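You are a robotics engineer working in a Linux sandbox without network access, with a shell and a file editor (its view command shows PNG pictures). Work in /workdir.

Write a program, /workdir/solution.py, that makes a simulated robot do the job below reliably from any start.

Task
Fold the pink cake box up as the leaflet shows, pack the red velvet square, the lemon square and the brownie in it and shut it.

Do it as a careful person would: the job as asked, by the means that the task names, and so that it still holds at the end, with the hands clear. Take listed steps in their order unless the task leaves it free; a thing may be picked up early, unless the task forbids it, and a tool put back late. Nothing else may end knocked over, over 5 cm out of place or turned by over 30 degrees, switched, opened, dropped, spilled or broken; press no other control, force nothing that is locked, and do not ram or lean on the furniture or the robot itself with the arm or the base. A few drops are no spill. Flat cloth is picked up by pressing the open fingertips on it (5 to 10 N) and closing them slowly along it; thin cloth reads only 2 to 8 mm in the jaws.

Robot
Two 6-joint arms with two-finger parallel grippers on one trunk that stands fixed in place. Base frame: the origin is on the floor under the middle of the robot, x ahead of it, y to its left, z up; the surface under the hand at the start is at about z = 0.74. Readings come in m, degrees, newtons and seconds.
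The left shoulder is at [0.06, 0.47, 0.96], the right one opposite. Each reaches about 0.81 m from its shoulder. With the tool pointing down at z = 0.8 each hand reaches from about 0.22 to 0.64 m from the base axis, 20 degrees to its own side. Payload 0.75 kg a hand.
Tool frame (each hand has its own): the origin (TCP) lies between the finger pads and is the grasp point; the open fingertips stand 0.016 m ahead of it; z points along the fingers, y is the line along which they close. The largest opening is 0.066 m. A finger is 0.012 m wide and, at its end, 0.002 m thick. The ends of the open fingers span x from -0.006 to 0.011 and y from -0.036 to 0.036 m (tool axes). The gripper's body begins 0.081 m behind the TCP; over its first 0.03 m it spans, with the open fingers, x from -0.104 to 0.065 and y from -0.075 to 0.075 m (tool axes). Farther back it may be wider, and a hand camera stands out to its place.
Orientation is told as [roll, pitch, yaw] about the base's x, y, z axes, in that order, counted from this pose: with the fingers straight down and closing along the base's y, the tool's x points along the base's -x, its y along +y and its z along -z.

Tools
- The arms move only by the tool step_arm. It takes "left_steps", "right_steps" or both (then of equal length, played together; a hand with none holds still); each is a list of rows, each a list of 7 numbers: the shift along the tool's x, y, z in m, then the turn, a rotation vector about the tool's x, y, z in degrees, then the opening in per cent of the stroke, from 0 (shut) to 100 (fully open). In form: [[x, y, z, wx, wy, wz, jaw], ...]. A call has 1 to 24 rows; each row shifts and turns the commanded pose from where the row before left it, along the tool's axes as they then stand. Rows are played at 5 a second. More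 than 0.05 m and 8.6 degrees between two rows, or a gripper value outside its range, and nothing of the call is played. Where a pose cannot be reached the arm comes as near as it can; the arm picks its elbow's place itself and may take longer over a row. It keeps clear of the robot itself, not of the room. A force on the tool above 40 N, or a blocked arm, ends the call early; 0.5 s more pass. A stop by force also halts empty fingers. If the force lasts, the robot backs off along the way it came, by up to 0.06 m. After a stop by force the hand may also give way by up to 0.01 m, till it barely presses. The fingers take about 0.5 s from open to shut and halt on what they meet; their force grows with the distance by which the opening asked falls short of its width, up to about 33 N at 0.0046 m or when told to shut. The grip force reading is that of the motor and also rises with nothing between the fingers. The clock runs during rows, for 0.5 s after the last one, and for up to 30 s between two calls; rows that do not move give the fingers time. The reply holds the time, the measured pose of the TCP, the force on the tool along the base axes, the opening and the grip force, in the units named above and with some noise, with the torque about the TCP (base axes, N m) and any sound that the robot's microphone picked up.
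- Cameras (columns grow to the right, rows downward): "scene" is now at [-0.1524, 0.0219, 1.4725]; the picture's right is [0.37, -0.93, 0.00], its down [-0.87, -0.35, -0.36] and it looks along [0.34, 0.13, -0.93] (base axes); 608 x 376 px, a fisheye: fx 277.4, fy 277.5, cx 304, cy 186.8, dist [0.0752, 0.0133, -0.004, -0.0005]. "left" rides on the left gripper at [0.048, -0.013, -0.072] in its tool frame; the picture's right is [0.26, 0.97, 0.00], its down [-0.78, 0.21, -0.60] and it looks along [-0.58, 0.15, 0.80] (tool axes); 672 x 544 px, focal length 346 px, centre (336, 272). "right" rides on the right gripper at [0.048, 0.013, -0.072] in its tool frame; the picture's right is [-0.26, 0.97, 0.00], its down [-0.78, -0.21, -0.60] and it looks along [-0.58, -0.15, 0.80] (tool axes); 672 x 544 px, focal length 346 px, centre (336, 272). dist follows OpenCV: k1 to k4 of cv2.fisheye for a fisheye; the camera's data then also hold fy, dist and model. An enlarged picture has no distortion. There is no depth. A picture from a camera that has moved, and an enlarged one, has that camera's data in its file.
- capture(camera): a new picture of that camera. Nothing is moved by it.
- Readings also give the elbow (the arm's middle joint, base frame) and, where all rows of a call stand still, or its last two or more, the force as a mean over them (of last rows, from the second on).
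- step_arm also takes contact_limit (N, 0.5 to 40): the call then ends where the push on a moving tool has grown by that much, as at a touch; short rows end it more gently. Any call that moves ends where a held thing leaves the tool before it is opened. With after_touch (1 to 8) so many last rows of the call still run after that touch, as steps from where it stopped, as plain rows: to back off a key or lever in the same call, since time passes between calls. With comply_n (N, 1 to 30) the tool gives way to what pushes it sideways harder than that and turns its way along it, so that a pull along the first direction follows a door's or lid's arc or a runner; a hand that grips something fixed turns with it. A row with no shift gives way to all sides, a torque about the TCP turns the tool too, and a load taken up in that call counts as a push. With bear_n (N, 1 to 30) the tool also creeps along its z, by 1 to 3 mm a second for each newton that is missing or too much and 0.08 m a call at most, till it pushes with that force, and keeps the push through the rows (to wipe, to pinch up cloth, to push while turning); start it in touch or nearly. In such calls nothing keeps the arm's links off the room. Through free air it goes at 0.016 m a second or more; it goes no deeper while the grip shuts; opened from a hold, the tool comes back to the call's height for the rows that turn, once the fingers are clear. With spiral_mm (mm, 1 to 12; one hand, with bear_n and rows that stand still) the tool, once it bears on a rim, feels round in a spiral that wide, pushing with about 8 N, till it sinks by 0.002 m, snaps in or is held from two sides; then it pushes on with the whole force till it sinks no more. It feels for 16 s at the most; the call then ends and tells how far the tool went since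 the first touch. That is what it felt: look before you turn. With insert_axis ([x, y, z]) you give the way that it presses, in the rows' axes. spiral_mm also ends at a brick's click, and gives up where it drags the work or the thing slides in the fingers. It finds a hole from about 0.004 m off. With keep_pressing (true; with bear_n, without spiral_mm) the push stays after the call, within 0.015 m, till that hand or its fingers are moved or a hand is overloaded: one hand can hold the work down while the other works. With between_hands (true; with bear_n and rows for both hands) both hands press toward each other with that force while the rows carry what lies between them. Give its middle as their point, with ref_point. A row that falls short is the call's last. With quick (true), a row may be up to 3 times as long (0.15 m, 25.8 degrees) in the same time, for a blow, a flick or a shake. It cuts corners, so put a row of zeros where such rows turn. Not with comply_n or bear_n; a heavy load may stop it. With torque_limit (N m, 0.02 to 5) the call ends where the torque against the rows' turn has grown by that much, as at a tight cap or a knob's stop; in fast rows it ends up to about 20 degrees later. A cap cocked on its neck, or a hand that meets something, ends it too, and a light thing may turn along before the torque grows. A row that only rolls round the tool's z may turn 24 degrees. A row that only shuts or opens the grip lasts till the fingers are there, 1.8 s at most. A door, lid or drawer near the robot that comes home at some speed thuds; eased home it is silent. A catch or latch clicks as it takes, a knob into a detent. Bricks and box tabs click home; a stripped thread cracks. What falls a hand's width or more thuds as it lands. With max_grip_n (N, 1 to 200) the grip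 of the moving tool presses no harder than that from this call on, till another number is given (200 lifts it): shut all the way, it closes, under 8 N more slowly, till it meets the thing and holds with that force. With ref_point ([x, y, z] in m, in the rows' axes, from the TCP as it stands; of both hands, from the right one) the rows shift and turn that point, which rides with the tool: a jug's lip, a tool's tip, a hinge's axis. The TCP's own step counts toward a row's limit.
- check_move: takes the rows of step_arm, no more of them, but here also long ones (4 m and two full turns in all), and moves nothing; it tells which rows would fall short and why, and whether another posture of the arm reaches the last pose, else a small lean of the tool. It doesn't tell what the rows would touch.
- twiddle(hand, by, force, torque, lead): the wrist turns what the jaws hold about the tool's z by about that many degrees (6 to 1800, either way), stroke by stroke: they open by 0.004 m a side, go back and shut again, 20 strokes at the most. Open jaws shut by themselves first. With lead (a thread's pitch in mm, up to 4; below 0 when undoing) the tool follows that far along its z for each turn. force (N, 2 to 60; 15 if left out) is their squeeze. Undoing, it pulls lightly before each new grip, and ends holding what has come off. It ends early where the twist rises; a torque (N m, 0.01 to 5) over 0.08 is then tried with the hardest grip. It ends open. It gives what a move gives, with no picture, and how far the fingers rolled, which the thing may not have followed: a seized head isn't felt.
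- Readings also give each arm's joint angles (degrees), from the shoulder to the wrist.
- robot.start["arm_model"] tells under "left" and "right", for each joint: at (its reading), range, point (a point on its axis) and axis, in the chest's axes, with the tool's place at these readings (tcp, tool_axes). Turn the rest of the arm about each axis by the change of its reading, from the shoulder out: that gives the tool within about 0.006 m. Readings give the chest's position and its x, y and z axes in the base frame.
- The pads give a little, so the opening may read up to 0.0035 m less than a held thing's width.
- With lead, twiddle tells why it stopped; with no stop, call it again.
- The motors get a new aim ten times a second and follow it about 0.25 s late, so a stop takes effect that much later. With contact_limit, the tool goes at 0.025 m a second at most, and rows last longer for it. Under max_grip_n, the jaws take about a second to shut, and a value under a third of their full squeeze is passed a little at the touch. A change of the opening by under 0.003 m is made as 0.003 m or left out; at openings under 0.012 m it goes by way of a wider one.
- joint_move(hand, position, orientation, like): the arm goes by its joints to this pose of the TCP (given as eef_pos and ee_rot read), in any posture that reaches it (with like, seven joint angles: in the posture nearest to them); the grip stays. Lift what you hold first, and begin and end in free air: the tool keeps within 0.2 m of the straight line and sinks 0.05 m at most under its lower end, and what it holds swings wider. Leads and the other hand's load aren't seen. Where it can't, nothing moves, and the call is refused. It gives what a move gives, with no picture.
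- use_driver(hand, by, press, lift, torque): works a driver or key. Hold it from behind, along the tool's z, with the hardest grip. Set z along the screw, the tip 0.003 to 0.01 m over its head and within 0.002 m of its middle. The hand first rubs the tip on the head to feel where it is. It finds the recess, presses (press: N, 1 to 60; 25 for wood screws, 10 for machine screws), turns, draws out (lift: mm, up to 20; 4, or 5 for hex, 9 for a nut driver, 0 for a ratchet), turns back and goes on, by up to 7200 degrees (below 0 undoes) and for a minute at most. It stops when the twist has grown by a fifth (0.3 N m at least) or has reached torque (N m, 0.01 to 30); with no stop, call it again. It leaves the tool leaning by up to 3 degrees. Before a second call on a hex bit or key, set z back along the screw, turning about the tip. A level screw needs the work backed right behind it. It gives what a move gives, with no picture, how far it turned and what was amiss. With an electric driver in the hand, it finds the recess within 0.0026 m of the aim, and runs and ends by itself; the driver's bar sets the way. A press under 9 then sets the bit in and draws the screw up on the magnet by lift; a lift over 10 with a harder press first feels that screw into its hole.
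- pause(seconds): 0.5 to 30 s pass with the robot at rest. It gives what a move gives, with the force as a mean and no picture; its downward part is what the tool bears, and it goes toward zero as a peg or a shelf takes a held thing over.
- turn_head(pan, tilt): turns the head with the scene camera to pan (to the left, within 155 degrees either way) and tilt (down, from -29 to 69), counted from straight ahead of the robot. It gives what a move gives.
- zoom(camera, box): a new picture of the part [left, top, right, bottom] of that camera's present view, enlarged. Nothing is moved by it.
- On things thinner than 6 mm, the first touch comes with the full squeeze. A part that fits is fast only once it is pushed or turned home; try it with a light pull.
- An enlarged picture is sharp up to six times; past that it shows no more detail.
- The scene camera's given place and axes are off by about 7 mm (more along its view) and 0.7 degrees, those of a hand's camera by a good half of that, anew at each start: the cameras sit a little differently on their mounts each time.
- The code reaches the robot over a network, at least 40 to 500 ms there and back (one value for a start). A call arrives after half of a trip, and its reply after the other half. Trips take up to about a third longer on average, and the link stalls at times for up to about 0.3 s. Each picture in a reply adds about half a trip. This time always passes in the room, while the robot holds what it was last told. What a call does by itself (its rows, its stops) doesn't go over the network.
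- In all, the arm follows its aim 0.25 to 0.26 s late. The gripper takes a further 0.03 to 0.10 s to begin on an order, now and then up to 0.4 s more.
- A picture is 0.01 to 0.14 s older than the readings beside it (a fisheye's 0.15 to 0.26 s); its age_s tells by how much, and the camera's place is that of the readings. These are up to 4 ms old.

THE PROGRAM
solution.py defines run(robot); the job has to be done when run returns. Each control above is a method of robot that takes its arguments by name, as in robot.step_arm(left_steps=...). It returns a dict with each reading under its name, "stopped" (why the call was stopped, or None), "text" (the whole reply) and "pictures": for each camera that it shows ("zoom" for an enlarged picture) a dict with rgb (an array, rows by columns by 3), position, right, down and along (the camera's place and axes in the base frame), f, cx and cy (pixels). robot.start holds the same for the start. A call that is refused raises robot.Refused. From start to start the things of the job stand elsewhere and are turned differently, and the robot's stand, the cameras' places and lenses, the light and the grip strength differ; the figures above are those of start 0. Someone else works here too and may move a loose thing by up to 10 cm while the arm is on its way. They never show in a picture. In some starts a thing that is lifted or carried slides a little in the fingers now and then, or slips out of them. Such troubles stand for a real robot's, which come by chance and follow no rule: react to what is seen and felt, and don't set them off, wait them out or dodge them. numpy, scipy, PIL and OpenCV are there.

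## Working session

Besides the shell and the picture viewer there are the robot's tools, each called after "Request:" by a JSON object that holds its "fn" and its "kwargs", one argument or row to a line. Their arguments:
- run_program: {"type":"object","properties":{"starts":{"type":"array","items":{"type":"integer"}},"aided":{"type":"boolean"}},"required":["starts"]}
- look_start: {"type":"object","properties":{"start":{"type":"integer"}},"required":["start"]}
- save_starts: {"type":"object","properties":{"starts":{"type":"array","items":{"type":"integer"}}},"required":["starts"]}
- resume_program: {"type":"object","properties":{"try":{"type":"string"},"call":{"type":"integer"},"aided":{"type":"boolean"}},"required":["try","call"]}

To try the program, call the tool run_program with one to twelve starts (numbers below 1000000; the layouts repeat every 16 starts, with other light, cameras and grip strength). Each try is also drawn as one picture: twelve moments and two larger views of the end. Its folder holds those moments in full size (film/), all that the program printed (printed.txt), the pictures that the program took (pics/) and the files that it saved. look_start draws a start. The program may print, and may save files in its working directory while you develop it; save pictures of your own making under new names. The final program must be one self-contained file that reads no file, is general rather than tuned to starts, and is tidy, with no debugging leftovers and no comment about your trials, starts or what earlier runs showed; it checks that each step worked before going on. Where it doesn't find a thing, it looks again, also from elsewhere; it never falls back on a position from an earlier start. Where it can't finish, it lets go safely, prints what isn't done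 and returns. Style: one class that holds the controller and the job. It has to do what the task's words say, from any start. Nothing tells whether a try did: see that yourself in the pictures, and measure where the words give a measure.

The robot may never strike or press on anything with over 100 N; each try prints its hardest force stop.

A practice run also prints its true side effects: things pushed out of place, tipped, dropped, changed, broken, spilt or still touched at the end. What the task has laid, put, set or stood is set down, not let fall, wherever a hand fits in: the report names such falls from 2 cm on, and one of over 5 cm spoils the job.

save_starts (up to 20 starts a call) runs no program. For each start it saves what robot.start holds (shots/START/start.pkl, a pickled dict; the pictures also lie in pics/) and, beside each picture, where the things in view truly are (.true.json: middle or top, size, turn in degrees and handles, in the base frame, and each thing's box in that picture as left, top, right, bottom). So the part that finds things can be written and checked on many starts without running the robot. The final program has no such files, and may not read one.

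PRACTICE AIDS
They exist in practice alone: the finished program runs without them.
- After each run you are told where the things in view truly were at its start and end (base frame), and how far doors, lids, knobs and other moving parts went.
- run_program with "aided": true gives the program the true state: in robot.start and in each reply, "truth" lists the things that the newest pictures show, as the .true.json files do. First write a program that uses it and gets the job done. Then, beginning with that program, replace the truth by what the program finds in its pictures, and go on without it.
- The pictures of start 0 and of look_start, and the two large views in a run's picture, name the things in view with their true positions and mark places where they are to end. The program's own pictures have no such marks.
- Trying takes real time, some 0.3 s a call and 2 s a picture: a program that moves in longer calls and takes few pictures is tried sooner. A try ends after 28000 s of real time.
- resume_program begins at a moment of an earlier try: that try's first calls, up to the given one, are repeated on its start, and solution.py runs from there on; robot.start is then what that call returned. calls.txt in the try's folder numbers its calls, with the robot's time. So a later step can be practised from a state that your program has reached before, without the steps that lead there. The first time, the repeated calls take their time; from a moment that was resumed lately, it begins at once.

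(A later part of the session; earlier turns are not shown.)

```bash
cd /workdir; cat src/p4_fold.py; cat src/p5_cakes.py src/p6_job.py; cat d2/hook.py
```

```text
    # ------------------------------------------------------------------ ways of handling the card

    def expect(self, changes):
        """Note the hinge angles that the next look should find if the step works."""
        self.expected.update(changes)

    def pinch(self, name, at, R, angles, lead=0., force=ZERO, moment=0., jaw=0.):
        """The waypoint that holds a panel at a place of the flat blank, turned ahead of it by `lead`."""
        Q, t = panel_poses({**self.angle, **angles})[name]
        axis = Q @ PANELS[name].axis
        return Way(Q @ [*at, CARD / 2] + t, turn(axis, lead) @ Q @ R, jaw, np.array(force, float), axis * moment)

    def take_hold(self, hands, way, height, grip):
        """Come along the open fingers to the waypoint and pinch there."""
        plans = dict(self.each(hands, way))
        self.fly(hands, lambda hand: drawn_back(plans[hand], 38), height)
        self.go(hands, lambda hand: [plans[hand]], step=10, hold=1)
        self.settle(hands, rounds=2)
        self.set_jaws(hands, 0, 5, max_grip_n=grip)

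    def pin_floor(self, hand, u=2, v=52, lean=-16):
        """Hold the floor down with both fingertips; return the call that takes the hand away again."""
        jaw = 26 if hand in self.locked else STROKE

        def way(z, v=v, force=0):
            R = leaning(lean, 0, x=U + .6 * V * (v > 200))
            return Way(np.array([u - z / 4, v, z]), R, jaw, -force * UP)

        self.fly(hand, way(85, 230), 90)
        self.go(hand, [way(85), way(14)], step=20, hold=1)
        self.settle(hand, 2)
        self.go(hand, [way(3.5), way(3.5, force=16)], step=4, hold=2)
        return lambda: self.go(hand, [way(4), way(20), way(85), way(85, 230)], step=20)

    def carry_box(self, way):
        """Take both hands, each at way(hand, heading of the box), and the box with them to the work place."""
        gap = WORK_PLACE - self.box
        count = int((np.hypot(*gap[:2]) * 1000 + abs(gap[2]) * 140) / 5) + 1
        places = [self.box + gap * (k + 1) / count for k in range(count)]
        self.box = WORK_PLACE.copy()
        self.play({hand: self.line(hand, [self.to_base(hand, way(hand, place[2]), place) for place in places], 25, 8)
                   for hand in BOTH}, 2)
        lag = {hand: self.aim(hand).p - self.reached(hand).p for hand in BOTH}

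        def beyond(hand):
            goal = way(hand, 0)
            return [goal._replace(p=goal.p + [lag[hand][0], (lag[hand][1] - lag[OTHER[hand]][1]) / 2, 0])]

        self.go(BOTH, beyond, step=3, hold=2)

    def straddle(self, hands, edge, out, R, span, press):
        """Set one finger against a panel's edge and let the other bear behind its crease.

        Return the call that rolls hands about the bearing finger. Each of its stages gives the roll, the
        opening (None to squeeze), the moment on the crease, the share of the press and the height.
        """
        hinge = np.cross(out, UP)
        edge = np.array([*edge, 4.9 * abs(R[2, 0])])
        level = -np.degrees(CARD / span)
        bearing = -press * (UP + out / 6)

        def beyond_edge(hand, finger):
            now = self.reached(hand)
            return (now.p - edge) @ out + finger * abs(now.R[:, 1] @ out) * self.opening(hand) / 2

        def nudge(gap, z, roll=-6, share=0.):
            Q = turn(hinge, roll)
            half = Q @ out * span / 2
            return Way(edge + z * UP + out * gap - half, Q @ R, span,
                       bearing * share, np.cross(half, .8 * press * share * UP) / 1000)

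        def rolled(hand, roll, jaw=None, moment=0., share=1., z=0):
            Q = turn(hinge, roll + level)
            half = Q @ out * (jaw or self.opening(hand)) / 2
            return Way(edge + out * heel[hand] + (CARD + z + 2 * sind(roll)) * UP + half, Q @ R, jaw or span - 17,
                       bearing * share, np.cross(half, press * share * UP) / 1000 + moment * hinge)

        def roll(hands, stages, ang=2, **options):
            self.go(hands, lambda hand: [rolled(hand, *stage) for stage in stages], step=10, ang=ang, **options)
            return all(self.opening(hand) > span - 13 for hand in heel)

        self.fly(hands, nudge(6, 7), 85)
        self.settle(hands, .8)
        self.go(hands, [nudge(6, 0), nudge(-3, 0)], step=2, hold=1)
        self.go(hands, lambda hand: [nudge(beyond_edge(hand, 1), 0, level, k) for k in (.2, 1)], ang=2, hold=2)
        heel = {hand: beyond_edge(hand, -1) for hand, _ in self.each(hands, None)}
        return roll

    def prise(self, hands, edge, out, R, span, top, moment):
        """Lift a flat panel by squeezing its edge. That hold is slight, so two hands take a deeper one in turn."""
        roll = self.straddle(hands, edge, out, R, span, 16)
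        holding, at = roll(hands, [(0,)], hold=4, max_grip_n=8), 0
        if hands == BOTH:
            holding = holding and roll(hands, [(7, None, moment / 2)])
            for hand in BOTH:
                holding = holding and roll(hand, [(7, STROKE), (0, STROKE)], hold=1)
                holding = holding and roll(hand, [(0, None, moment / 2)], hold=3)
        while holding and at < top:
            at += 8
            holding = roll(hands, [(at, None, moment * min(1, at / 15), np.interp(at, [16, 40], [1, .5]))],
                           max_grip_n=min(7 + at / 4, 12))
        roll(hands, [(.7 * at, None, 0, .4), (.4 * at, None, 0, .3),
                     (.4 * at, span, 0, 0, 1), (.3 * at, STROKE, 0, 0, 4), (.2 * at, STROKE, 0, 0, 70)], 3)

    # ------------------------------------------------------------------ the leaflet's steps

    def slide_blank(self):
        """Slide the blank to the work place under the fingertips of both hands."""
        spot = (70, 95, 2) if self.angle['back'] < 20 else (0, 142, 2)

        def way(hand, heading=self.box[2], force=8):
            R = expm(-SIDE[hand] * heading * UP) @ leaning(0, 16, x=-U)
            return touching(spot, R, -UP, force=-force * UP)

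        self.fly(BOTH, lambda hand: drawn_back(way(hand), 14), 100)
        self.settle(BOTH, 2)
        self.go(BOTH, lambda hand: [way(hand, force=0), way(hand)], step=4, hold=2)
        self.carry_box(way)
        self.rise(BOTH, 25)

    def shift_box(self):
        """Move the standing box by its side walls."""
        def way(z, jaw):
            return Way(np.array([0, 104.5, z]), leaning(0, 8, x=-U), jaw)

        self.take_hold(BOTH, way(42, 33), 90, 15)
        self.go(BOTH, [way(45, 0)])
        self.carry_box(lambda *_: way(45, 0))
        self.go(BOTH, [way(42, 0)], hold=1)
        self.let_go(BOTH, 33, 50)

    def prise_front(self):
        self.expect({'front': 21})
        self.prise(BOTH, (-102, 90), -U, leaning(0, 20, y=U), 63, 48, .2)

    def squeeze_front(self):
        """Fold the raised front wall far over by shutting the jaws on it."""
        now = self.angle['front']
        self.expect({'front': 68})
        roll = self.straddle(BOTH, (-44 - 58 * cosd(now), 90), -U, leaning(0, 20, y=U), 58 * cosd(now) + 9, 9)
        roll(BOTH, [(a, 1 + 58 * cosd(now + (90 - now) * k), .2)
                    for a, k in ((6, 0), (14, .15), (22, .35), (28, .55), (32, .75), (36, 1))], hold=3, max_grip_n=20)
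        roll(BOTH, [(24, 6, 0, .6), (12, 20, 0, .4), (4, 40, 0, 0, 2), (0, 50, 0, 0, 70)], 4)

    def prise_wing(self):
        now = self.angle['right wing']
        self.expect({'right wing': now + 8})
        self.prise('right', (151, 97.2 + 47.8 * cosd(now)), V, leaning(-37, 0, y=V), 55, 32, .15)

    def roll_back(self):
        """Take the lid by its right wing and swing it, and the back wall with it, far over the floor."""
        top = 148
        self.expect({'back': 78, 'right wing': 10, 'front': self.angle['front']})

        def way(a, load=1.):
            skew = np.interp(a, [10, 60, 110, 150], [8, 32, 32, 22])
            force = [np.interp(a, [5, 20, 60, 75, 90, 105, 125, 150], f) * load for f in (
                [0, -1.5, -4.5, -4.5, -3.5, -2, -1, 0], [0] * 8, [0, 4, 0, -5, -11, -12, -10, -8])]
            angles = {'back': a, 'lid': np.interp(a, [0, 20, 110, 150], [0, 5, 6, 12]) * load,
                      'left wing': np.interp(a, [10, 30, 60, 90, 150], [53, 42, 28, 12, -30])}
            return self.pinch('left wing', (140, 119), frame((-sind(skew), -cosd(skew), 0), UP), angles, force=force)

        def scoop(u, v, z):
            return touching((u, v, z), leaning(0, 46, y=UP), -UP, 46)

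        unpin = self.pin_floor('left', -2, -10, -20)
        self.fly('right', scoop(150, 156, 5), 70)
        self.settle('right', .8)
        self.go('right', [scoop(150, 149, 3.5), scoop(150, 138, 3.5), scoop(148, 130, 10), scoop(144, 124, 20), scoop(142, 116, 20)], step=3)
        self.go('right', [way(10, 0)], step=3, hold=5, max_grip_n=20)
        self.go('right', [way(a) for a in (15, *range(20, 91, 10))], step=8, ang=4, hold=1)
        unpin()
        self.go('right', [way(a) for a in np.linspace(98, top, 8)], step=8, ang=4, hold=1)
        self.go('right', [way(a, max(.15, (a - 95) / (top - 95))) for a in np.linspace(top - 8, 96, 7)], step=8, ang=4)
        self.let_go('right', STROKE, 80)

    def sweep_ear(self, hand, wall):
        """Sweep an ear inward with the shut fingertips."""
        g, leans = (-1, [6, 6, 10]) if wall == 'front' else (1, [12, 0, -8])
        self.expect({f'{hand} {wall} ear': 70, wall: self.angle[wall]})

        def way(a, r=29, gap=0, force=0.):
            Q, t = panel_poses({wall: self.angle[wall] + 6 * cosd(a) * (gap == 0)})[wall]
            normal = Q @ [0, -sind(a), cosd(a)]
            p = Q @ [62 * g, 105 + r * cosd(a), CARD / 2 + r * sind(a)] + t - normal * (CARD / 2 + gap)
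            R = leaning(np.interp(a, [0, 70, 150], leans), 42, x=-U)
            return touching(p, R, normal * [1, 1, 0], force=normal * force)

        self.fly(hand, way(0, 56, 20), 70)
        self.go(hand, [way(0, 29, 16)], step=10)
        self.go(hand, [way(a, force=2.5 * min(1, a / 15)) for a in range(0, 136, 15)], step=5, hold=1)
        self.go(hand, [way(a) for a in (120, 105, 90, 75)] + [way(65, 29, 8), way(65, 45, 45)], step=8)

    def fold_ears(self, hand):
        unpin = self.pin_floor(OTHER[hand])
        for wall in ('front', 'back'):
            if self.angle[f'{hand} {wall} ear'] < EAR_IN:
                self.sweep_ear(hand, wall)
        unpin()

    def side_edge(self, hand):
        """Where the free edge of a side's inner wall is."""
        return side_point(*(self.angle[f'{hand} {part}'] for part in ('outer', 'top', 'inner')), 54.6)[0]

    def prise_side(self, hand):
        self.expect({hand + ' inner': self.angle[hand + ' inner'] + 9, hand + ' outer': 0})
        self.prise(hand, (-22, self.side_edge(hand)[1]), V, leaning(-16, 0, y=V), 59, 32, .2)

    def lift_side(self, hand):
        """Scoop a side up from below with one finger, so that it stays part way up."""
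        self.expect({hand + ' outer': 31, hand + ' inner': 12})

        def way(v, z, lean=38, force=ZERO):
            return touching((-8, v, z), leaning(6, lean, x=-U), -UP, STROKE, force)

        def swung(a):
            r = np.interp(a, [10, 40], [109, 102])
            return way(108 + r * cosd(a), r * sind(a), np.interp(a, [0, 30, 80], [38, 44, 34]),
                       (0, -2 * sind(a), 2 * cosd(a)))

        unpin = self.pin_floor(OTHER[hand])
        self.fly(hand, way(238, 6), 70)
        self.settle(hand, .7)
        self.go(hand, [way(232, 3), way(224, 3, force=-V), way(222, 8, force=UP - 2 * V),
                       way(218, 18, force=2 * UP - 2 * V)], step=3)
        self.go(hand, [swung(a) for a in range(14, 81, 6)], step=6, hold=1)
        self.go(hand, [way(108 + 102 * cosd(a), 102 * sind(a)) for a in (60, 45, 30)] + [way(250, 70)], step=15)
        unpin()

    def roll_side(self, hand):
        """Stand the outer wall up, roll the inner wall over the ears and squeeze the two together."""
        outer, top, inner = (self.angle[f'{hand} {part}'] for part in ('outer', 'top', 'inner'))
        self.expect({hand + ' outer': 90, hand + ' top': 88, hand + ' inner': 92, 'front': self.angle['front']})

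        def way(outer, top, inner, r, force=3, gap=0):
            """One finger on the inner wall; once that has turned over, the other backs the outer wall."""
            p, normal = side_point(outer, top, inner, r, gap)
            bend = outer + top + inner
            lean = min(np.interp(bend, [100, 180, 220, 250], [36, 26, 14, 2]) + max(0, 80 - outer) * (bend > 125), 42)
            R = leaning(np.interp(bend, [200, 260], [0, -14]), lean, x=-U)
            outward = np.array([0, sind(outer), -cosd(outer)])
            slack = np.interp(bend, [120, 180, 270], [12, 4, 1.4]) + gap
            jaw = np.clip(((108 * V - p) @ outward + slack) / (R[:, 1] @ outward), 0, STROKE) * (bend > 125)
            return Way(p + R[:, 1] * (jaw / 2 + np.interp(bend, [140, 220], [2.2, 0])), R, jaw, normal * force)

        if top + inner < 70:
            # A push close to the creases breaks the top one too; else the inner one would take all the bend.
            stages = [(outer, top, inner, 68, 0, 14), (outer, top, inner, 42, 0, 12), (outer, top, inner, 42, 0, 1),
                      (outer + 10, top + 4, inner + 3, 42, 1), (max(55, outer + 10), 6, 20, 40, 2), (70, 8, 22, 32),
                      (85, 10, 24, 20), (90, 20, 26, 15, 6), (90, 38, 28, 15, 7), (90, T1, 30, 16, 6),
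                      (88, T1 + 3, 36, 32, 4), (86, T1 + 6, 42, 50)]
        else:
            half = (top + inner) / 2
            stages = [(outer, half, half, 46, 0, 14), (outer, half, half, 46, 0, 4),
                      ((outer + 85) / 2, half, half, 48, 1), (85, half, half, 50, 1)]
        home = way(90, 72, 108, 39, 0)._replace(jaw=0)
        unpin = self.pin_floor(OTHER[hand])
        self.fly(hand, way(*stages[0]), 90)
        self.go(hand, [way(*stage) for stage in stages[1:] + [(85, 62, 65, 49), (86, 66, 80, 46), (88, 70, 92, 43, 2)]],
                step=6, hold=1)
        self.go(hand, [home], step=3, hold=6, max_grip_n=200)
        self.go(hand, [home._replace(p=home.p - 9 * UP, force=-14 * UP)], step=2, hold=3, max_grip_n=GD)
        self.go(hand, [home._replace(p=home.p - 7 * UP, jaw=22)], hold=3)
        self.rise(hand, 70)
        unpin()

    def seat_tab(self, hand):
        """Press on a side wall's top until its tab clicks into the slot."""
        def way(z, force=0):
            return Way(np.array([0., 101, z]), leaning(-10, 0, x=V), 0, -force * UP)

        self.expect({hand + ' outer': 90})
        self.fly(hand, way(75), 90)
        self.settle(hand)
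        self.go(hand, [way(64), way(60, 14)], step=2, hold=3)
        self.go(hand, [way(62), way(90)], step=10)

    def stand_front(self):
        """Bring the front wall upright, where the ears' friction keeps it."""
        now = self.angle['front']
        self.expect({'front': 90})

        def way(a, *load, **jaw):
            return self.pinch('front', (-77, 30), frame((cosd(12), -sind(12), 0), UP), {'front': a}, *load, **jaw)
< truncated lines 285-348 >
..., (.65, 12), (1, 11), (.95, 2))], step=8, hold=1)
        self.go(BOTH, [beside(63, 10, 26), beside(68, 25, STROKE)], step=4, hold=2)
        self.go(BOTH, [beside(135, 25, STROKE)], step=15)

    def shut_lid(self):
        """Straddle the lid's front crease, curl the flap in and steer it down behind the front wall."""
        flap, start = self.angle['flap'], self.angle['back'] + self.angle['lid'] - 90
        self.expect({'lid': 85, 'flap': 95})
        hinge = np.array([43, 68, 59.4])

        def along(a):
            return np.array([-sind(a), 0, cosd(a)])

        def way(tip, tilt, jaw, force):
            R = turn(V, -tilt) @ leaning(0, 29, y=U)
            return Way(tip - 4.9 * R[:, 0], R, jaw, np.array([force[0], 0, -force[1]], float))

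        def steer(lid, flap, tilt, force, gap=0):
            ridge = hinge + 84.2 * along(lid)
            outer = ridge + 28 * along(lid + flap) + (CARD / 2 + gap) * along(lid + flap - 90)
            across, normal = along(tilt - 90), along(lid - 90)
            jaw = np.clip((CARD / 2 + gap - (outer - ridge) @ normal) / (across @ normal), 0, 64)
            return way(outer + across * jaw / 2, tilt, jaw, force)

        def push(lid, tilt, force, gap=0):
            inner = hinge + 54 * along(lid) + (CARD / 2 + gap) * along(lid - 90)
            return way(inner - along(tilt - 90) * 32, tilt, 64, (0, force))

        self.fly(BOTH, steer(start, flap, -18, (0, 0), 12), 190)
        self.settle(BOTH, rounds=2)
        self.go(BOTH, [steer(*stage) for stage in (
            (start, flap + 10, -18, (0, 1)), (start + 3, 88, -18, (0, 3)), (start + 8, 105, -14, (.5, 4)),
            (start + 12, 118, -8, (1, 4)), (30, 116, -2, (1, 4)), (40, 116, 2, (1, 4)), (47, 116, 5, (1, 4)),
            (54, 114, 6, (1.5, 4)), (60, 111, 7, (1.5, 4)), (65, 108, 8, (1, 4)))], step=5, hold=1, max_grip_n=200)
        self.go(BOTH, [push(67, 4, 4), push(78, 0, 5), push(90, 0, 7)], step=4, hold=2)
        self.go(BOTH, [push(90, 0, 0), push(90, 0, 0, 15), push(90, 0, 0, 60)], step=6)

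    def press_lid(self):
        def way(z, force=0):
            return touching((-26, 55, z), leaning(0, 16, x=-U), -UP, 0, -force * UP)

        self.expect({'lid': 90})
        self.fly(BOTH, way(95), 115)
        self.settle(BOTH, rounds=2)
        self.go(BOTH, [way(72), way(58, 5), way(57, 9)], step=3, hold=3)
        self.go(BOTH, [way(60, 1), way(70), way(100)], step=5)

    # ------------------------------------------------------------------ cakes

    def clear_cakes(self):
        pass

    def pack_cakes(self):
        pass

    # ------------------------------------------------------------------ the job

    def attempt(self, action, *arguments):
        """Do one action, get free if it goes wrong, and look at the result."""
        try:
            action(*arguments)
        except Trouble as trouble:
            print(f'{action.__name__}: {trouble}')
            self.back_off()
        self.look()

    def ensure(self, goal, next_action, tries):
        """Do what next_action() names, until it names nothing more."""
        for _ in range(tries):
            action = next_action()
            if not action:
                return
            self.attempt(*action)
        if next_action():
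            raise Trouble(goal)

    def strayed(self, distance, degrees):
        gap = self.box - WORK_PLACE
        return np.hypot(*gap[:2]) * 1000 > distance or abs(np.degrees(gap[2])) > degrees

    def get_bearings(self):
        for hand in BOTH:
            self.anchor(hand)
        self.rest()
        self.reply = self.robot.turn_head(pan=0, tilt=50)
        self.head.fisheye = self.robot.capture(camera='scene')['pictures']['scene']
        for _ in range(3):
            if not self.find_blank():
                continue
            surveyed = self.survey()
            self.rest()
            if surveyed:
                view = self.box_view()
                self.align_head_camera(view)
                if self.track(view)[1] < .02:
                    return
            self.head.error, self.head.backdrop = np.zeros(6), None
        raise Trouble('the flat box was not found')

    def next_for_front(self):
        if self.angle['front'] < 55:
            if self.strayed(15, 5):
                return self.slide_blank,
            return (self.prise_front,) if self.angle['front'] < 15 else (self.squeeze_front,)

    def next_for_back(self):
        if self.angle['back'] < 60:
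            if self.angle['back'] < 20 and self.strayed(13, 4):
                return self.slide_blank,
            return (self.prise_wing,) if self.angle['right wing'] < 11 else (self.roll_back,)

    def next_for_ears(self):
        for hand in BOTH:
            if min(self.angle[hand + ' front ear'], self.angle[hand + ' back ear']) < EAR_IN:
                return (self.slide_blank,) if self.strayed(20, 6) else (self.fold_ears, hand)

    def next_for_sides(self):
        for hand in ('right', 'left'):
            if hand not in self.locked:
                if self.angle[hand + ' outer'] > 80:
                    return self.lock_side, hand
                if not self.locked and self.strayed(20, 6):
                    return self.slide_blank,
                if self.angle[hand + ' outer'] > 18:
                    return self.roll_side, hand
                return (self.prise_side, hand) if self.side_edge(hand)[2] < 6 else (self.lift_side, hand)

    def lock_side(self, hand):
        self.seat_tab(hand)
        self.locked.add(hand)

    def next_for_lid_parts(self):
        if self.strayed(12, 4):
            return self.shift_box,
        if self.angle['front'] < 85:
            return self.stand_front,
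        if self.angle['flap'] < 45:
            return self.fold_flap,
        if min(self.angle['left wing'], self.angle['right wing']) < 40:
            return self.fold_wings,

    def next_for_shutting(self):
        if self.angle['lid'] > 60:
            return None
        if self.strayed(12, 4) and self.angle['back'] < 80:
            return self.shift_box,
        if min(self.angle['left wing'], self.angle['right wing']) < 88:
            return self.tuck_wings,
        return self.shut_lid,

    def raise_front(self):
        self.ensure('the front wall is not up', self.next_for_front, 12)

    def raise_back(self):
        self.ensure('the back wall is not up', self.next_for_back, 12)

    def turn_ears_in(self):
        self.ensure('the ears are not folded in', self.next_for_ears, 7)

    def lock_sides(self):
        self.ensure('the side walls are not locked', self.next_for_sides, 18)

    def fold_lid_parts(self):
        self.ensure('the tuck flap and the wings are not folded', self.next_for_lid_parts, 10)

    def shut(self):
        self.ensure('the lid is not shut', self.next_for_shutting, 6)
        self.attempt(self.press_lid)

    def steps(self):
        return [self.get_bearings, self.clear_cakes, self.raise_front, self.raise_back, self.turn_ears_in,
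                self.lock_sides, self.fold_lid_parts, self.pack_cakes, self.shut]

    def run(self):
        try:
            for step in self.steps():
                step()
        except Trouble as trouble:
            print('Not done:', trouble)


def run(robot):
    CakeBoxJob(robot).run()

# ======================================================================= dev hook
import pickle, time, glob, os
np.set_printoptions(precision=1,suppress=True,linewidth=200)
MOCK=False; LAG=[]
def short(n):
    w=n.replace('pink cake box','').split()
    if not w: return 'base'
    if w[0] in BOTH: return w[0]+' '+{'front':'front ear','back':'back ear','lid':'wing','outer':'outer','wall':'top','inner':'inner'}[w[1]]
    return {'tuck':'flap'}.get(w[0],w[0])
def abbr(n): return n.replace('left ','L').replace('right ','R').replace('front ear','fe').replace('back ear','be').replace('outer','o').replace('inner','i').replace('top','t').replace('wing','w').replace('front','F').replace('back','B').replace('flap','fl')
def parts(truth): return {short(t['name']):t for t in truth or [] if t['name'].startswith('pink') and 'inside' not in t['name']}
def true_angles(T):
    A={n:t['now'] for n,t in T.items() if 'now' in t}
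    if 'base' not in T: return A
    y=np.radians(T['base']['yaw']+90)
    def el(k,sg):
        X=[np.array(T[g+k]['axis'])*m*sg for g,m in(('left ',1),('right ',-1)) if g+k in T]
        if X: x=np.mean(X,0); return (np.degrees(np.arctan2(x[2],sg*(x[0]*np.cos(y)+x[1]*np.sin(y))))+60)%360-60
    for n,a in(('back',el('back ear',1)),('front',el('front ear',-1))):
        if n not in A and a is not None: A[n]=a
    a=el('wing',1)
    if 'lid' not in A and a is not None and 'back' in A: A['lid']=a-A['back']
    return A
def true_box(T):
    A=panel_poses(true_angles(T)); M=[[0,0]]; X=[T['base']['centre'][:2]]
    for n,t in T.items():
        par=PANELS[n].parent
        if 'pivot' in t and (par=='base' or n.endswith('ear')):
            p=PANELS[n].pivot.copy()
            if n.endswith('ear'): p[0]=73.25*np.sign(PANELS[n].shape[0][0])
            M.append((A[par][0]@p+A[par][1])[:2]/1000); X.append(t['pivot'][:2])
    M=np.array(M)@[1,1j]; X=np.array(X)@[1,1j]; a=np.angle(((X-X.mean())*(M-M.mean()).conj()).sum()) if len(M)>2 else np.radians(T['base']['yaw']+90); c=X.mean()-M.mean()*np.exp(1j*a)
    return np.array([c.real,c.imag,a])
class Spy:
    def __init__(c,r,n=0): c.r=r; c.n=n; c.start=r.start; c.Refused=r.Refused; c.truth=r.start.get('truth'); c.log=[]; c.note=''
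    def __getattr__(c,k):
        def f(**kw):
            c.n+=1; r=getattr(c.r,k)(**kw)
            if r.get('pictures'): c.truth=r.get('truth'); c.pic=list(r['pictures'].values())[0]
            if r.get('heard'): c.note+=' <%s>'%r['heard'][:20]
            if r.get('stopped'): c.note+=' STOP#%d(%s)'%(c.n,r['stopped'][:28])
            if k=='step_arm': c.log.append((c.n,{x:r[x] for x in r if x.endswith(('force','opening','eef_pos'))}))
            return r
        return f
class Dev(CakeBoxJob):
    off=None; prev={}; tag=''; shown=False; tries=0
    def play(s,paths,hold=0,**kw):
        super().play(paths,hold,**kw)
        if MOCK or s.reply['stopped']: return
        for h in paths:
            a=s.arm[h]; q=a.q+(a.lead[1]*(1+a.sense)+a.lead[-1]*(1-a.sense))/2-s.sag(h,a.q); fr=sys._getframe(1).f_code.co_name
            if not a.load.any() and (fr in('fly','settle','survey')): LAG.append((h,fr,q,s.joints(h),a.q,a.sense.copy(),s.nominal(h,s.joints(h)),s.reply[h+'_ft_force']))
    def keep(s,name,**kw): pickle.dump(dict(pic=s.robot.pic,truth=s.robot.truth,**kw),open('%s%03d.pk'%(name,s.robot.n),'wb'))
    def state(s): return {k:v for k,v in vars(s).items() if k not in('robot','reply') and not callable(v)}
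    def mark(s):
        if not MOCK: pickle.dump(plain(dict(s.state(),calls=s.robot.n)),open('s%03d.pkl'%s.robot.n,'wb'))
    def track(s,view):
        t=time.process_time(); before=plain(dict(box=s.box,angle=s.angle,expected=s.expected,head=s.head,locked=s.locked)); x,m=super().track(view); s.keep('v',before=before,tag=s.tag)
        A=dict(zip(HINGES,x[3:])); T=parts(s.robot.truth); TA=true_angles(T); pose='%d,%d,%.0f'%(*((x[:2]-WORK_PLACE[:2])*1e3).round(),np.degrees(x[2]))
        if 'base' in T:
            d=x[:3]-true_box(T)
            if s.off is None: s.off=d; pose+=' off%s'%(d*[1e3,1e3,57.3])
            e=(d-s.off)*[1e3,1e3,57.3]
            if np.abs(e*[1,1,3]).max()>2: pose+=' ERR%s'%e
            if T['base']['tilt']>1: pose+=' TILT%d'%T['base']['tilt']
        show=[n for n in HINGES if n in s.expected and abs(A[n]-s.angle[n])>2 or abs(TA.get(n,A[n])-s.prev.get(n,0))>5]
        print('#%d'%s.robot.n,s.tag+s.robot.note,'|',' '.join('%s%d'%(abbr(n),round(A[n]))+('' if n not in TA and not T else '?' if n not in TA else '(%d)'%round(TA[n]) if abs(TA[n]-A[n])>3 else '') for n in show),'|',pose,'m%.0f'%(m*1e3) if m>.004 else '')
        s.prev=dict(s.prev,**{n:TA.get(n,A[n]) for n in show}); s.robot.note=''; return x,m
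    def attempt(s,action,*a):
        s.tag=action.__name__+''.join(' '+str(x)[0] for x in a); s.tries+=1
        if s.tries>getattr(s,'limit',99): raise Trouble('dev limit')
        super().attempt(action,*a); s.mark()
    def peek(s,tag='',at=(0,0,40),half=64):
        if MOCK: return
        o,R=s.box_frame(); s.head_view(o+R@np.array(at)/1000,half); T=parts(s.robot.truth); TA=true_angles(T); P=getattr(s,'pk',s.prev)
        s.pk=dict(P,**{n:a for n,a in TA.items() if abs(a-P.get(n,0))>1.5}); pose=''
        if 'base' in T: pose='d%d,%d,%d t%d'%(*((true_box(T)+s.off-s.box)*[1e3,1e3,57.3]).round(),T['base']['tilt'])
        print('  ',tag,s.robot.note,'|',*['%s%d'%(abbr(n),round(a)) for n,a in TA.items() if abs(a-P.get(n,0))>1.5],'|',pose,*[h[0]+'%d,%d,%d'%tuple((s.to_box(h,s.joints(h)).p-s.aim(h).p).round())+' F%d,%d,%d'%tuple(s.reply[h+'_ft_force'])+' o%.0f'%s.opening(h) for h in BOTH if s.aim(h).p[1]<330]); s.robot.note=''
    def watch(s,name,pieces=1,**view):
        """peek after every go() of that primitive"""
        f=getattr(s,name); plain_go=s.go
        def go(hands,ways,*a,**kw):
            n=1 if callable(ways) or len(ways)<5 else pieces
            for k in range(n):
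                plain_go(hands,ways if n==1 else ways[len(ways)*k//n:len(ways)*(k+1)//n],*a,**kw); s.peek('L%d.%d'%(sys._getframe(1).f_lineno,k),**view)
        def g(*a):
            s.go=go
            try: return f(*a)
            finally: del s.go
        g.__name__=name; setattr(s,name,g)
import sys
def plain(x):
    if isinstance(x,Camera): return ('CAM',*x)
    if isinstance(x,SimpleNamespace): return SimpleNamespace(**plain(vars(x)))
    if isinstance(x,dict): return {k:plain(v) for k,v in x.items()}
    if type(x) in(tuple,list): return type(x)(plain(v) for v in x)
    return x
def unplain(x):
    if type(x)==tuple and len(x)==5 and isinstance(x[0],str) and x[0]=='CAM': return Camera(*x[1:])
    if isinstance(x,SimpleNamespace): return SimpleNamespace(**unplain(vars(x)))
    if isinstance(x,dict): return {k:unplain(v) for k,v in x.items()}
    if type(x) in(tuple,list): return type(x)(unplain(v) for v in x)
    return x
def begin(robot,resume=None):
    s=Dev(Spy(robot))
    if resume:
        run_,n=resume.split('/'); S=unplain(pickle.load(open(glob.glob('/workdir/runs/%s/s%03d.pkl'%(run_+'_*'*('_' not in run_),int(n)))[0],'rb'))); s.robot.n=S.pop('calls'); S.pop('limit',0); vars(s).update(S); s.tries=0
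    return s
def play(s,first=None,last=None):
    steps=s.steps(); names=[f.__name__ for f in steps]; t=time.time()
    try:
        for f in steps[names.index(first) if first else 0:names.index(last)+1 if last else None]: f(); s.mark()
    except Trouble as e: print('NOT DONE:',e,s.robot.note)
    finally: print('end #%d sim %ds real %ds cpu %ds'%(s.robot.n,s.reply['time'],time.time()-t,time.process_time())); pickle.dump(s.robot.log,open('log.pk','wb')); pickle.dump(LAG,open('lag.pk','wb'))
```

```bash
cd /workdir; head -40 runs/075_start2/printed.txt; sed -n 280,350p src/p4_fold.py; cat src/p3_eyes.py
```

```text
   L805.0  | Ri85 F57 Rbe89 B70 Rw5 Lfe71 fl0 | d-2,-1,0 t0 r-2,-1,0 F-6,-9,5 o26
   L807.0  | | d-2,-1,0 t0 r-1,1,-1 F3,2,24 o26
   L1034.0  | Lt2 Lo33 | d-2,-1,0 t0 l0,1,-2 F-1,1,-6 o0 r-1,1,-1 F1,0,25 o26
   L1034.1  | Li20 Lt4 Lo56 Lbe73 | d-2,-1,0 t0 l-1,-2,0 F-1,1,-6 o0 r-1,1,-1 F2,0,24 o26
   L1034.2  | Li24 Lt6 Lo86 Lbe88 Lfe87 | d-2,-1,0 t0 l-2,-3,1 F-9,9,4 o0 r-1,1,-1 F2,0,23 o26
   L1034.3  | Lt36 Li39 | d-2,-1,0 t0 l-3,-1,-2 F-7,6,6 o27 r-1,1,-1 F2,0,23 o26
   L1034.4  | Lt56 Lo95 Li34 Lbe104 Lfe99 | d-2,-1,0 t0 l-2,4,-4 F-8,9,5 o46 r-1,1,-1 F1,-1,22 o26
   L1034.5  | Lt96 Lo88 Lbe88 Lfe88 | d-2,-1,0 t0 l3,7,-2 F-8,10,3 o50 r-1,1,-1 F3,0,23 o26
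   L1034.6  | Li55 Lt104 | d-2,-1,0 t0 l4,-1,3 F-2,0,1 o24 r-1,1,-1 F2,0,23 o26
   L1036.0  | Li70 Lt93 | d-3,0,1 t0 l1,-5,4 F11,-18,0 o18 r-2,0,-1 F2,0,23 o26
   L1037.0  | | d-3,0,1 t0 l1,-5,11 F3,-3,27 o19 r-2,0,-1 F0,-2,23 o26
   L1038.0  | Li80 Lt86 | d-4,0,1 t0 l-3,-4,2 F3,-8,-7 o23 r-2,-1,-1 F0,-2,23 o26
   L560.0  | Li44 Lt56 Lbe70 Lo51 Lfe71 | d-4,1,1 t0 l-1,1,-4 F0,-1,-8 o22 r-2,0,-1 F0,-1,23 o26
   L808.0  | | d-4,0,1 t0 l-1,1,-2 F1,-4,-6 o22 r-1,-1,0 F7,9,-4 o26
#334 roll_side l | Lo51? Lt54? Li50? | -4,-24,2 
   L805.0  | | d-2,-1,0 t0 r-2,-3,1 F-7,-9,4 o26
   L807.0  | | d-2,-1,0 t0 r-1,1,-1 F-1,-7,21 o26
end #345 sim 682s real 78s cpu 1s
Traceback (most recent call last):
  File "solution.py", line 1422, in run
    s=begin(robot,'072_start2/301'); s.limit=2; s.watch('roll_side',7,at=(0,110,50),half=36); play(s,'lock_sides','lock_sides')
                                                                                              ~~~~^^^^^^^^^^^^^^^^^^^^^^^^^^^^^
  File "solution.py", line 1418, in play
    for f in steps[names.index(first) if first else 0:names.index(last)+1 if last else None]: f(); s.mark()
                                                                                              ~^^
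  File "solution.py", line 1283, in lock_sides
    self.ensure('the side walls are not locked', self.next_for_sides, 18)
    ~~~~~~~~~~~^^^^^^^^^^^^^^^^^^^^^^^^^^^^^^^^^^^^^^^^^^^^^^^^^^^^^^^^^^
  File "solution.py", line 1195, in ensure
    self.attempt(*action)
    ~~~~~~~~~~~~^^^^^^^^^
  File "solution.py", line 1378, in attempt
    super().attempt(action,*a); s.mark()
    ~~~~~~~~~~~~~~~^^^^^^^^^^^
  File "solution.py", line 1183, in attempt
    action(*arguments)

        def way(a, *load, **jaw):
            return self.pinch('front', (-77, 30), frame((cosd(12), -sind(12), 0), UP), {'front': a}, *load, **jaw)

        self.take_hold('left', way(now, 8, jaw=36), 110, 200)
        self.go('left', [way(now + 5, 5, -5 * UP, .1), way(max(80, now + 5), 7, -10 * UP, .3),
                         way(88, 8, -10 * UP, .35)], step=5, ang=3, hold=2)
        self.go('left', [way(85, 0, -3 * UP)])
        self.let_go('left', 20, 50)

    def fold_flap(self):
        """Bend the tuck flap over with both hands; it is left springy, which later holds the lid shut."""
        now, top, rest = self.angle['flap'], 118, 65
        self.expect({'flap': 61, 'back': self.angle['back']})

        def way(a, load=0., jaw=0):
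            return self.pinch('flap', (218, 70), frame((-cosd(70), -sind(70), 0), UP), {'flap': a},
                              6 * load, (-1, 0, -4) if load else ZERO, .18 * load, jaw)

        self.take_hold(BOTH, way(now, jaw=40), 150, 30)
        self.go(BOTH, [way(a, min(1, (a - now) / 20)) for a in np.linspace(now + 6, top, 15)], step=8, ang=4, hold=1)
        self.go(BOTH, [way(rest + k * (top - rest), k) for k in (.75, .5, .25, .01)], step=8, ang=4)
        self.let_go(BOTH, 15, 60)

    def fold_wings(self):
        """Bend both wings past square, one after the other, while the other hand steadies the lid."""
        top, rest = 104, 56
        self.expect({'left wing': 54, 'right wing': 54, 'back': self.angle['back']})

        def way(a, load=0., jaw=0):
            return self.pinch('left wing', (146, 126), frame((-cosd(44), -sind(44), 0), -UP), {'left wing': a},
                              5 * load, (-1, 0, -3) if load else ZERO, .15 * load, jaw)

        self.take_hold(BOTH, lambda hand: way(self.angle[hand + ' wing'], jaw=40), 130, 25)
        self.go(BOTH, lambda hand: [way(a, 1) for a in np.linspace(self.angle[hand + ' wing'], rest, 5)[1:]],
                step=8, ang=4, hold=1)
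        for hand in BOTH:
            self.go(hand, [way(a, 1) for a in np.linspace(rest + 8, top, 5)], step=8, ang=4, hold=1)
            self.go(hand, [way(rest + k * (top - rest), k) for k in (.75, .5, .25, .01)], step=8, ang=4)
        self.let_go(BOTH, 15, 60)

    def tuck_wings(self):
        """Fold the wings flat on the lid, so that they stay square to it, and raise the lid by them."""
        R = frame((-sind(14), -cosd(14), 0), UP)
        self.expect({'left wing': 100, 'right wing': 100, 'back': 89, 'lid': 6})

        def way(a, gap=0., push=0., **angles):
            normal = np.array([0, -sind(a), cosd(a)])
            p = np.array([149, 97.2 + 36 * cosd(a), CARD / 2 + 36 * sind(a)]) - normal * (CARD / 2 + gap)
            jaw = np.clip(p[2] - np.interp(a, [100, 125, 165], [-8, -4, 0]), 0, STROKE)
            Q, t = panel_poses({**self.angle, **angles})['lid']
            return Way(Q @ (p - UP * jaw / 2) + t, Q @ R, jaw, Q @ (normal * [1, 1, 0]) * push)

        def beside(v, height, jaw):
            Q, t = panel_poses({'back': 89, 'lid': 2})['lid']
            return Way(Q @ [149, v, height] + t, Q @ R, jaw)

        now = {hand: self.angle[hand + ' wing'] for hand in BOTH}
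        self.fly(BOTH, lambda hand: drawn_back(way(now[hand], 1), 25), 130)
        self.go(BOTH, lambda hand: [drawn_back(way(now[hand], 1), 3)], step=8)
        self.settle(BOTH, rounds=2)
        self.go(BOTH, lambda hand: [way(a, 0, 3.5 * min(1, (a - now[hand]) / 30))
                                    for a in np.linspace(now[hand] + 8, 160, 11)], step=6, hold=1, max_grip_n=200)
        self.set_jaws(BOTH, 0, 5)
        back = self.angle['back']
        self.go(BOTH, [way(172, back=back + k * (90 - back), lid=lid)._replace(jaw=0, force=-U - 6 * UP)
                       for k, lid in ((.3, 8), (.65, 12), (1, 11), (.95, 2))], step=8, hold=1)
        self.go(BOTH, [beside(63, 10, 26), beside(68, 25, STROKE)], step=4, hold=2)
        self.go(BOTH, [beside(135, 25, STROKE)], step=15)
    # ------------------------------------------------------------------ hand cameras

    def hand_view(self, hand):
        picture = self.robot.capture(camera=hand)['pictures'][hand]
        return SimpleNamespace(hand=hand, q=self.joints(hand), rgb=picture['rgb'], given=pinhole(picture))

    def hand_camera(self, view, errors=None):
        p, R = self.actual(view.hand, view.q, errors)[:2]
        offset, axes = self.arm[view.hand].camera
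        return view.given._replace(p=p + R @ offset, R=R @ axes)

    def find_camera_mount(self, hand, views):
        """Place a hand's camera relative to the fingertips, by the open fingers' outlines in its pictures."""
        image = blur(np.median([view.rgb.max(2) for view in views], 0), .8)
        given = views[0].given
        guess = given._replace(p=np.array([.0483, -.0128 * SIDE[hand], -.0728]),
                               R=self.nominal(hand, views[0].q)[1].T @ given.R)
        X, along = [], []
        for g in (1, -1):
            for corner, slope in (([-.0027, g * .0333, .016], [-.351, g * .0955, -1]),
                                  ([.0071, g * .0355, .016], [.202, g * .4385, -1])):
                X += [np.add(corner, np.multiply(slope, d)) for d in np.linspace(.002, .04, 12)]
                along += [slope] * 12
            X += [[x, g * .0333, .016] for x in np.linspace(-.001, .005, 6)]
            along += [U] * 6
        X = np.array(X)
        inside = np.column_stack([np.full(len(X), .002), np.sign(X[:, 1]) * .0345, X[:, 2] - .004])

        def contrast(uv):
            v = sample(image, uv)
            return (v[:, 4:] - v[:, :-4]) * (v[:, :-4] < 100)

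        cam = fit_edges(guess, X, np.array(along), X - inside, contrast, (45, 30, 15, 8, 4, 3), [.004] * 6).cam
        self.arm[hand].camera = (cam.p - TIP, cam.R)

    def locate_camera(self, view):
        """Fit a hand camera's pose in the box frame (in metres) to the outline of the flat blank."""
        rgb = blur(view.rgb, .8)
        pink = rgb[..., 0] - rgb[..., 1]
        square = np.ones((9, 9), 'u1')
        dark = cv2.dilate(cv2.morphologyEx(np.uint8(rgb.max(2) < 75), cv2.MORPH_OPEN, square), square).astype('f4')
        clear = panel_at(CUTS.p + 6 * CUTS.normal) < 0
        X, out = (CUTS.p[clear] + UP * CARD / 2) / 1000, CUTS.normal[clear]

        def contrast(uv):
            v = sample(pink, uv)
            seen = (uv > 3).all(2) & (uv < np.subtract(pink.shape[::-1], 3)).all(2) & (sample(dark, uv) == 0)
            return (v[:, :-4] - v[:, 4:]) * seen[:, 2:-2]

        origin, axes = self.box_frame()
        cam = self.hand_camera(view)
        guess = cam._replace(p=axes.T @ (cam.p - origin), R=axes.T @ cam.R)
        return fit_edges(guess, X, np.cross(out, UP), out, contrast, (60, 50, 40, 30, 20, 14, 8, 5, 4, 4),
                         [.02] * 3 + [.12] * 3)

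    def survey(self):
        """Measure the arms' errors and the blank's pose from both hands' pictures of the flat blank."""
        views = []
        place = np.r_[np.clip(self.box[0], .34, .40), self.box[1], 0]
        for k, (u, v, z, roll, pitch, spin) in enumerate(SURVEY):
            way = Way(np.array([u, v, z], float), from_rpy([roll, pitch, 0]) @ turn(UP, spin), STROKE)
            if k == 0:
                self.fly(BOTH, way, 150, place)
            else:
                self.play({hand: self.line(hand, [self.to_base(hand, way, place)], 25, 5) for hand in BOTH}, 1)
            self.settle(BOTH)
            views += [self.hand_view(hand) for hand in BOTH]
        for hand in BOTH:
            self.find_camera_mount(hand, [view for view in views if view.hand == hand])
        fits = [(view, self.locate_camera(view)) for view in views]
        floor = np.diag([.0005] * 3 + [.002] * 3) ** 2
        fits = [(view, fit.cam, np.linalg.cholesky(np.linalg.inv(fit.covariance + floor)).T)
                for view, fit in fits if fit.matched > max(70, .85 * fit.found)]
        if min(sum(view.hand == hand for view, _, _ in fits) for hand in BOTH) < 5:
            return False

        def residuals(x):
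            errors = dict(zip(BOTH, x[3:].reshape(2, -1)))
            origin, axes = self.box_frame(x[:3])
            terms = [e / ARM_SPREAD for e in errors.values()]
            for view, seen, weight in fits:
                cam = self.hand_camera(view, errors[view.hand])
                terms.append(weight @ np.r_[axes.T @ (cam.p - origin) - seen.p, logm(axes.T @ cam.R @ seen.R.T)])
            return np.concatenate(terms)

        x = np.r_[self.box, np.zeros(2 * len(ARM_SPREAD))]
        for tolerance in (1000, 30, 6, 3, 2, 2):
            r = residuals(x)
            J = np.column_stack([(residuals(x + e * 1e-5) - r) / 1e-5 for e in np.eye(len(x))])
            weighted = J.T / np.hypot(1, r / tolerance)
            x = x - np.linalg.solve(weighted @ J, weighted @ r)
        if np.std(residuals(x)) > 2:
            return False
        self.box = x[:3]
        for hand, errors in zip(BOTH, x[3:].reshape(2, -1)):
            self.arm[hand].errors = errors
        return True

    # ------------------------------------------------------------------ head camera

    def head_view(self, point, half_width, half_height=None):
        """An enlarged picture around a point in the base frame; its size is in pixels of the plain view."""
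        eye = self.head.fisheye
        ray = pinhole(eye).R.T @ (point - eye['position'])
        K = np.array([[eye['f'], 0, eye['cx']], [0, eye['fy'], eye['cy']], [0, 0, 1]])
        centre = cv2.fisheye.distortPoints((ray[:2] / ray[2])[None, None], K, np.array(eye['dist']))[0, 0]
        half = np.array([half_width, half_height or half_width])
        box = np.r_[centre - half, centre + half].astype(int).tolist()
        picture = self.robot.zoom(camera='scene', box=box)['pictures']['zoom']
        return SimpleNamespace(rgb=picture['rgb'], given=pinhole(picture))

    def head_camera(self, view, error=None):
        """The view's camera, shifted and turned about the work place by its measured error."""
        error = self.head.error if error is None else error
        pivot = np.array([WORK_PLACE[0] + .05, 0, TABLE])
        Q = expm(error[3:])
        return view.given._replace(p=pivot + Q @ (view.given.p - pivot) + error[:3], R=Q @ view.given.R)

    def box_view(self):
        """A picture of the box with its pinkness and how much each pixel counts."""
        origin, axes = self.box_frame()
        view = self.head_view(origin + axes @ [.04, 0, .02], 64 if len(self.locked) == 2 else 86)
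        view.pink, view.weight = pinkness(view.rgb)
        view.glare = halved(np.clip((blur(view.rgb[..., 0], .8) - 200) / 25, 0, 1))
        if self.head.backdrop:
            earlier, masks = self.head.backdrop
            pixels = np.dstack(np.meshgrid(*(np.arange(1., n, 2) for n in view.rgb.shape[1::-1])))
            pink, bright = cv2.split(sample(masks, project(earlier, view.given.p + rays(view.given, pixels)) / 2))
            view.weight *= (1 - pink) * (1 - bright * view.glare * (1 - view.pink))
            view.pink = np.maximum(view.pink, view.glare * (1 - bright))
        return view

    def draw_box(self, cam, box, angles, shape):
        origin, axes = self.box_frame(box)
        return draw_card(cam._replace(p=axes.T @ (cam.p - origin) * 1000, R=axes.T @ cam.R), angles, shape)

    def find_blank(self):
        """Find the flat blank anywhere on the table before the robot."""
        view = self.head_view(np.array([.42, 0, TABLE]), 150, 90)
        cells = table_grid(4)
        pink = sample(pinkness(view.rgb)[0], project(self.head_camera(view), cells) / 2)
        pink = cv2.copyMakeBorder(pink, *[63] * 4, cv2.BORDER_CONSTANT, value=0)
        offsets = np.dstack(np.mgrid[-252:253:4, -252:253:4])
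        best = (0,)
        for heading in range(-88, 90, 2):
            shape = np.float32(panel_at(offsets @ turn(UP, heading)[:2, :2]) >= 0)
            template = 1.5 * shape - .5 * cv2.dilate(shape, disc(13))
            _, score, _, (col, row) = cv2.minMaxLoc(cv2.matchTemplate(pink, template, cv2.TM_CCORR) / shape.sum())
            best = max(best, (score, *cells[row, col, :2], np.radians(heading)))
        if best[0] < .7:
            return False
        self.box = np.array(best[1:])
        return True

    def align_head_camera(self, view):
        """Correct the head camera so that it shows the flat blank where the hands' cameras found it."""
        def model(error):
            return self.draw_box(self.head_camera(view, error), self.box, {}, view.pink.shape)

        self.head.error = descend(model, view, np.zeros(6), np.zeros(6), np.array([.015] * 3 + [.012] * 3),
                                  np.array([.001, .001, .003, .01, .01, .005]), (10, 8, 4, 4, 2, 1.2, 1.2))
        beside = cv2.dilate(model(self.head.error), disc(9)) < .1
        masks = np.float32(np.dstack([view.pink > .3, halved(view.rgb[..., 0]) > 175]) & beside[..., None])
        self.head.backdrop = (view.given, cv2.dilate(masks, disc(5)))

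    def track(self, view):
        """Fit the box's pose and hinge angles to a picture; tell the share of the box that doesn't match."""
        cam = self.head_camera(view)
        prior = np.r_[self.box, [self.expected.get(n, self.angle[n]) for n in HINGES]]
        spread = np.r_[.02, .02, .1, [25 if n in self.expected else 2 if n == 'lid' else 6 for n in HINGES]]
        steps = np.r_[.001, .001, .008, [1 if n in ('back', 'lid') or 'outer' in n else 2 for n in HINGES]]

        def model(x):
            return self.draw_box(cam, x[:3], dict(zip(HINGES, x[3:])), view.pink.shape)

        def cost(x):
            wrong = np.minimum(blur((model(x) - view.pink) * view.weight, 1.5) ** 2, .3)
            return wrong.sum() + 2 * np.log1p(((x - prior) / spread) ** 2).sum()

        def scan(x, names):
            for k, name in enumerate(HINGES, 3):
                if name in names:
                    x = min([x] + [np.r_[x[:k], a, x[k + 1:]] for a in range(0, 112, 3)], key=cost)
            return x

        stiff = np.r_[1, 1, 1, [.1 if n in ('back', 'lid') else .01 for n in HINGES]]
        x = descend(model, view, prior, prior, spread * stiff, steps, (10, 6, 3))
        x = descend(model, view, scan(x, ['front', *self.expected]), prior, spread / 4, steps, (4, 2))
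        x = descend(model, view, scan(x, self.expected), prior, spread, steps, (2, 1.2, 1.2))
        drawn = model(x)
        wrong = np.abs(blur((drawn - view.pink) * view.weight, 1.5)) * (cv2.dilate(drawn, disc(11)) > .5) > .5
        return x, wrong.sum() / max(drawn.sum(), 1)

    def look(self):
        """With the hands at rest, see where the box stands and how far each hinge is folded."""
        self.rest()
        view = self.box_view()
        x, misfit = self.track(view)
        self.box, self.angle = x[:3], dict(zip(HINGES, x[3:]))
        self.expected = {}
        return misfit
```

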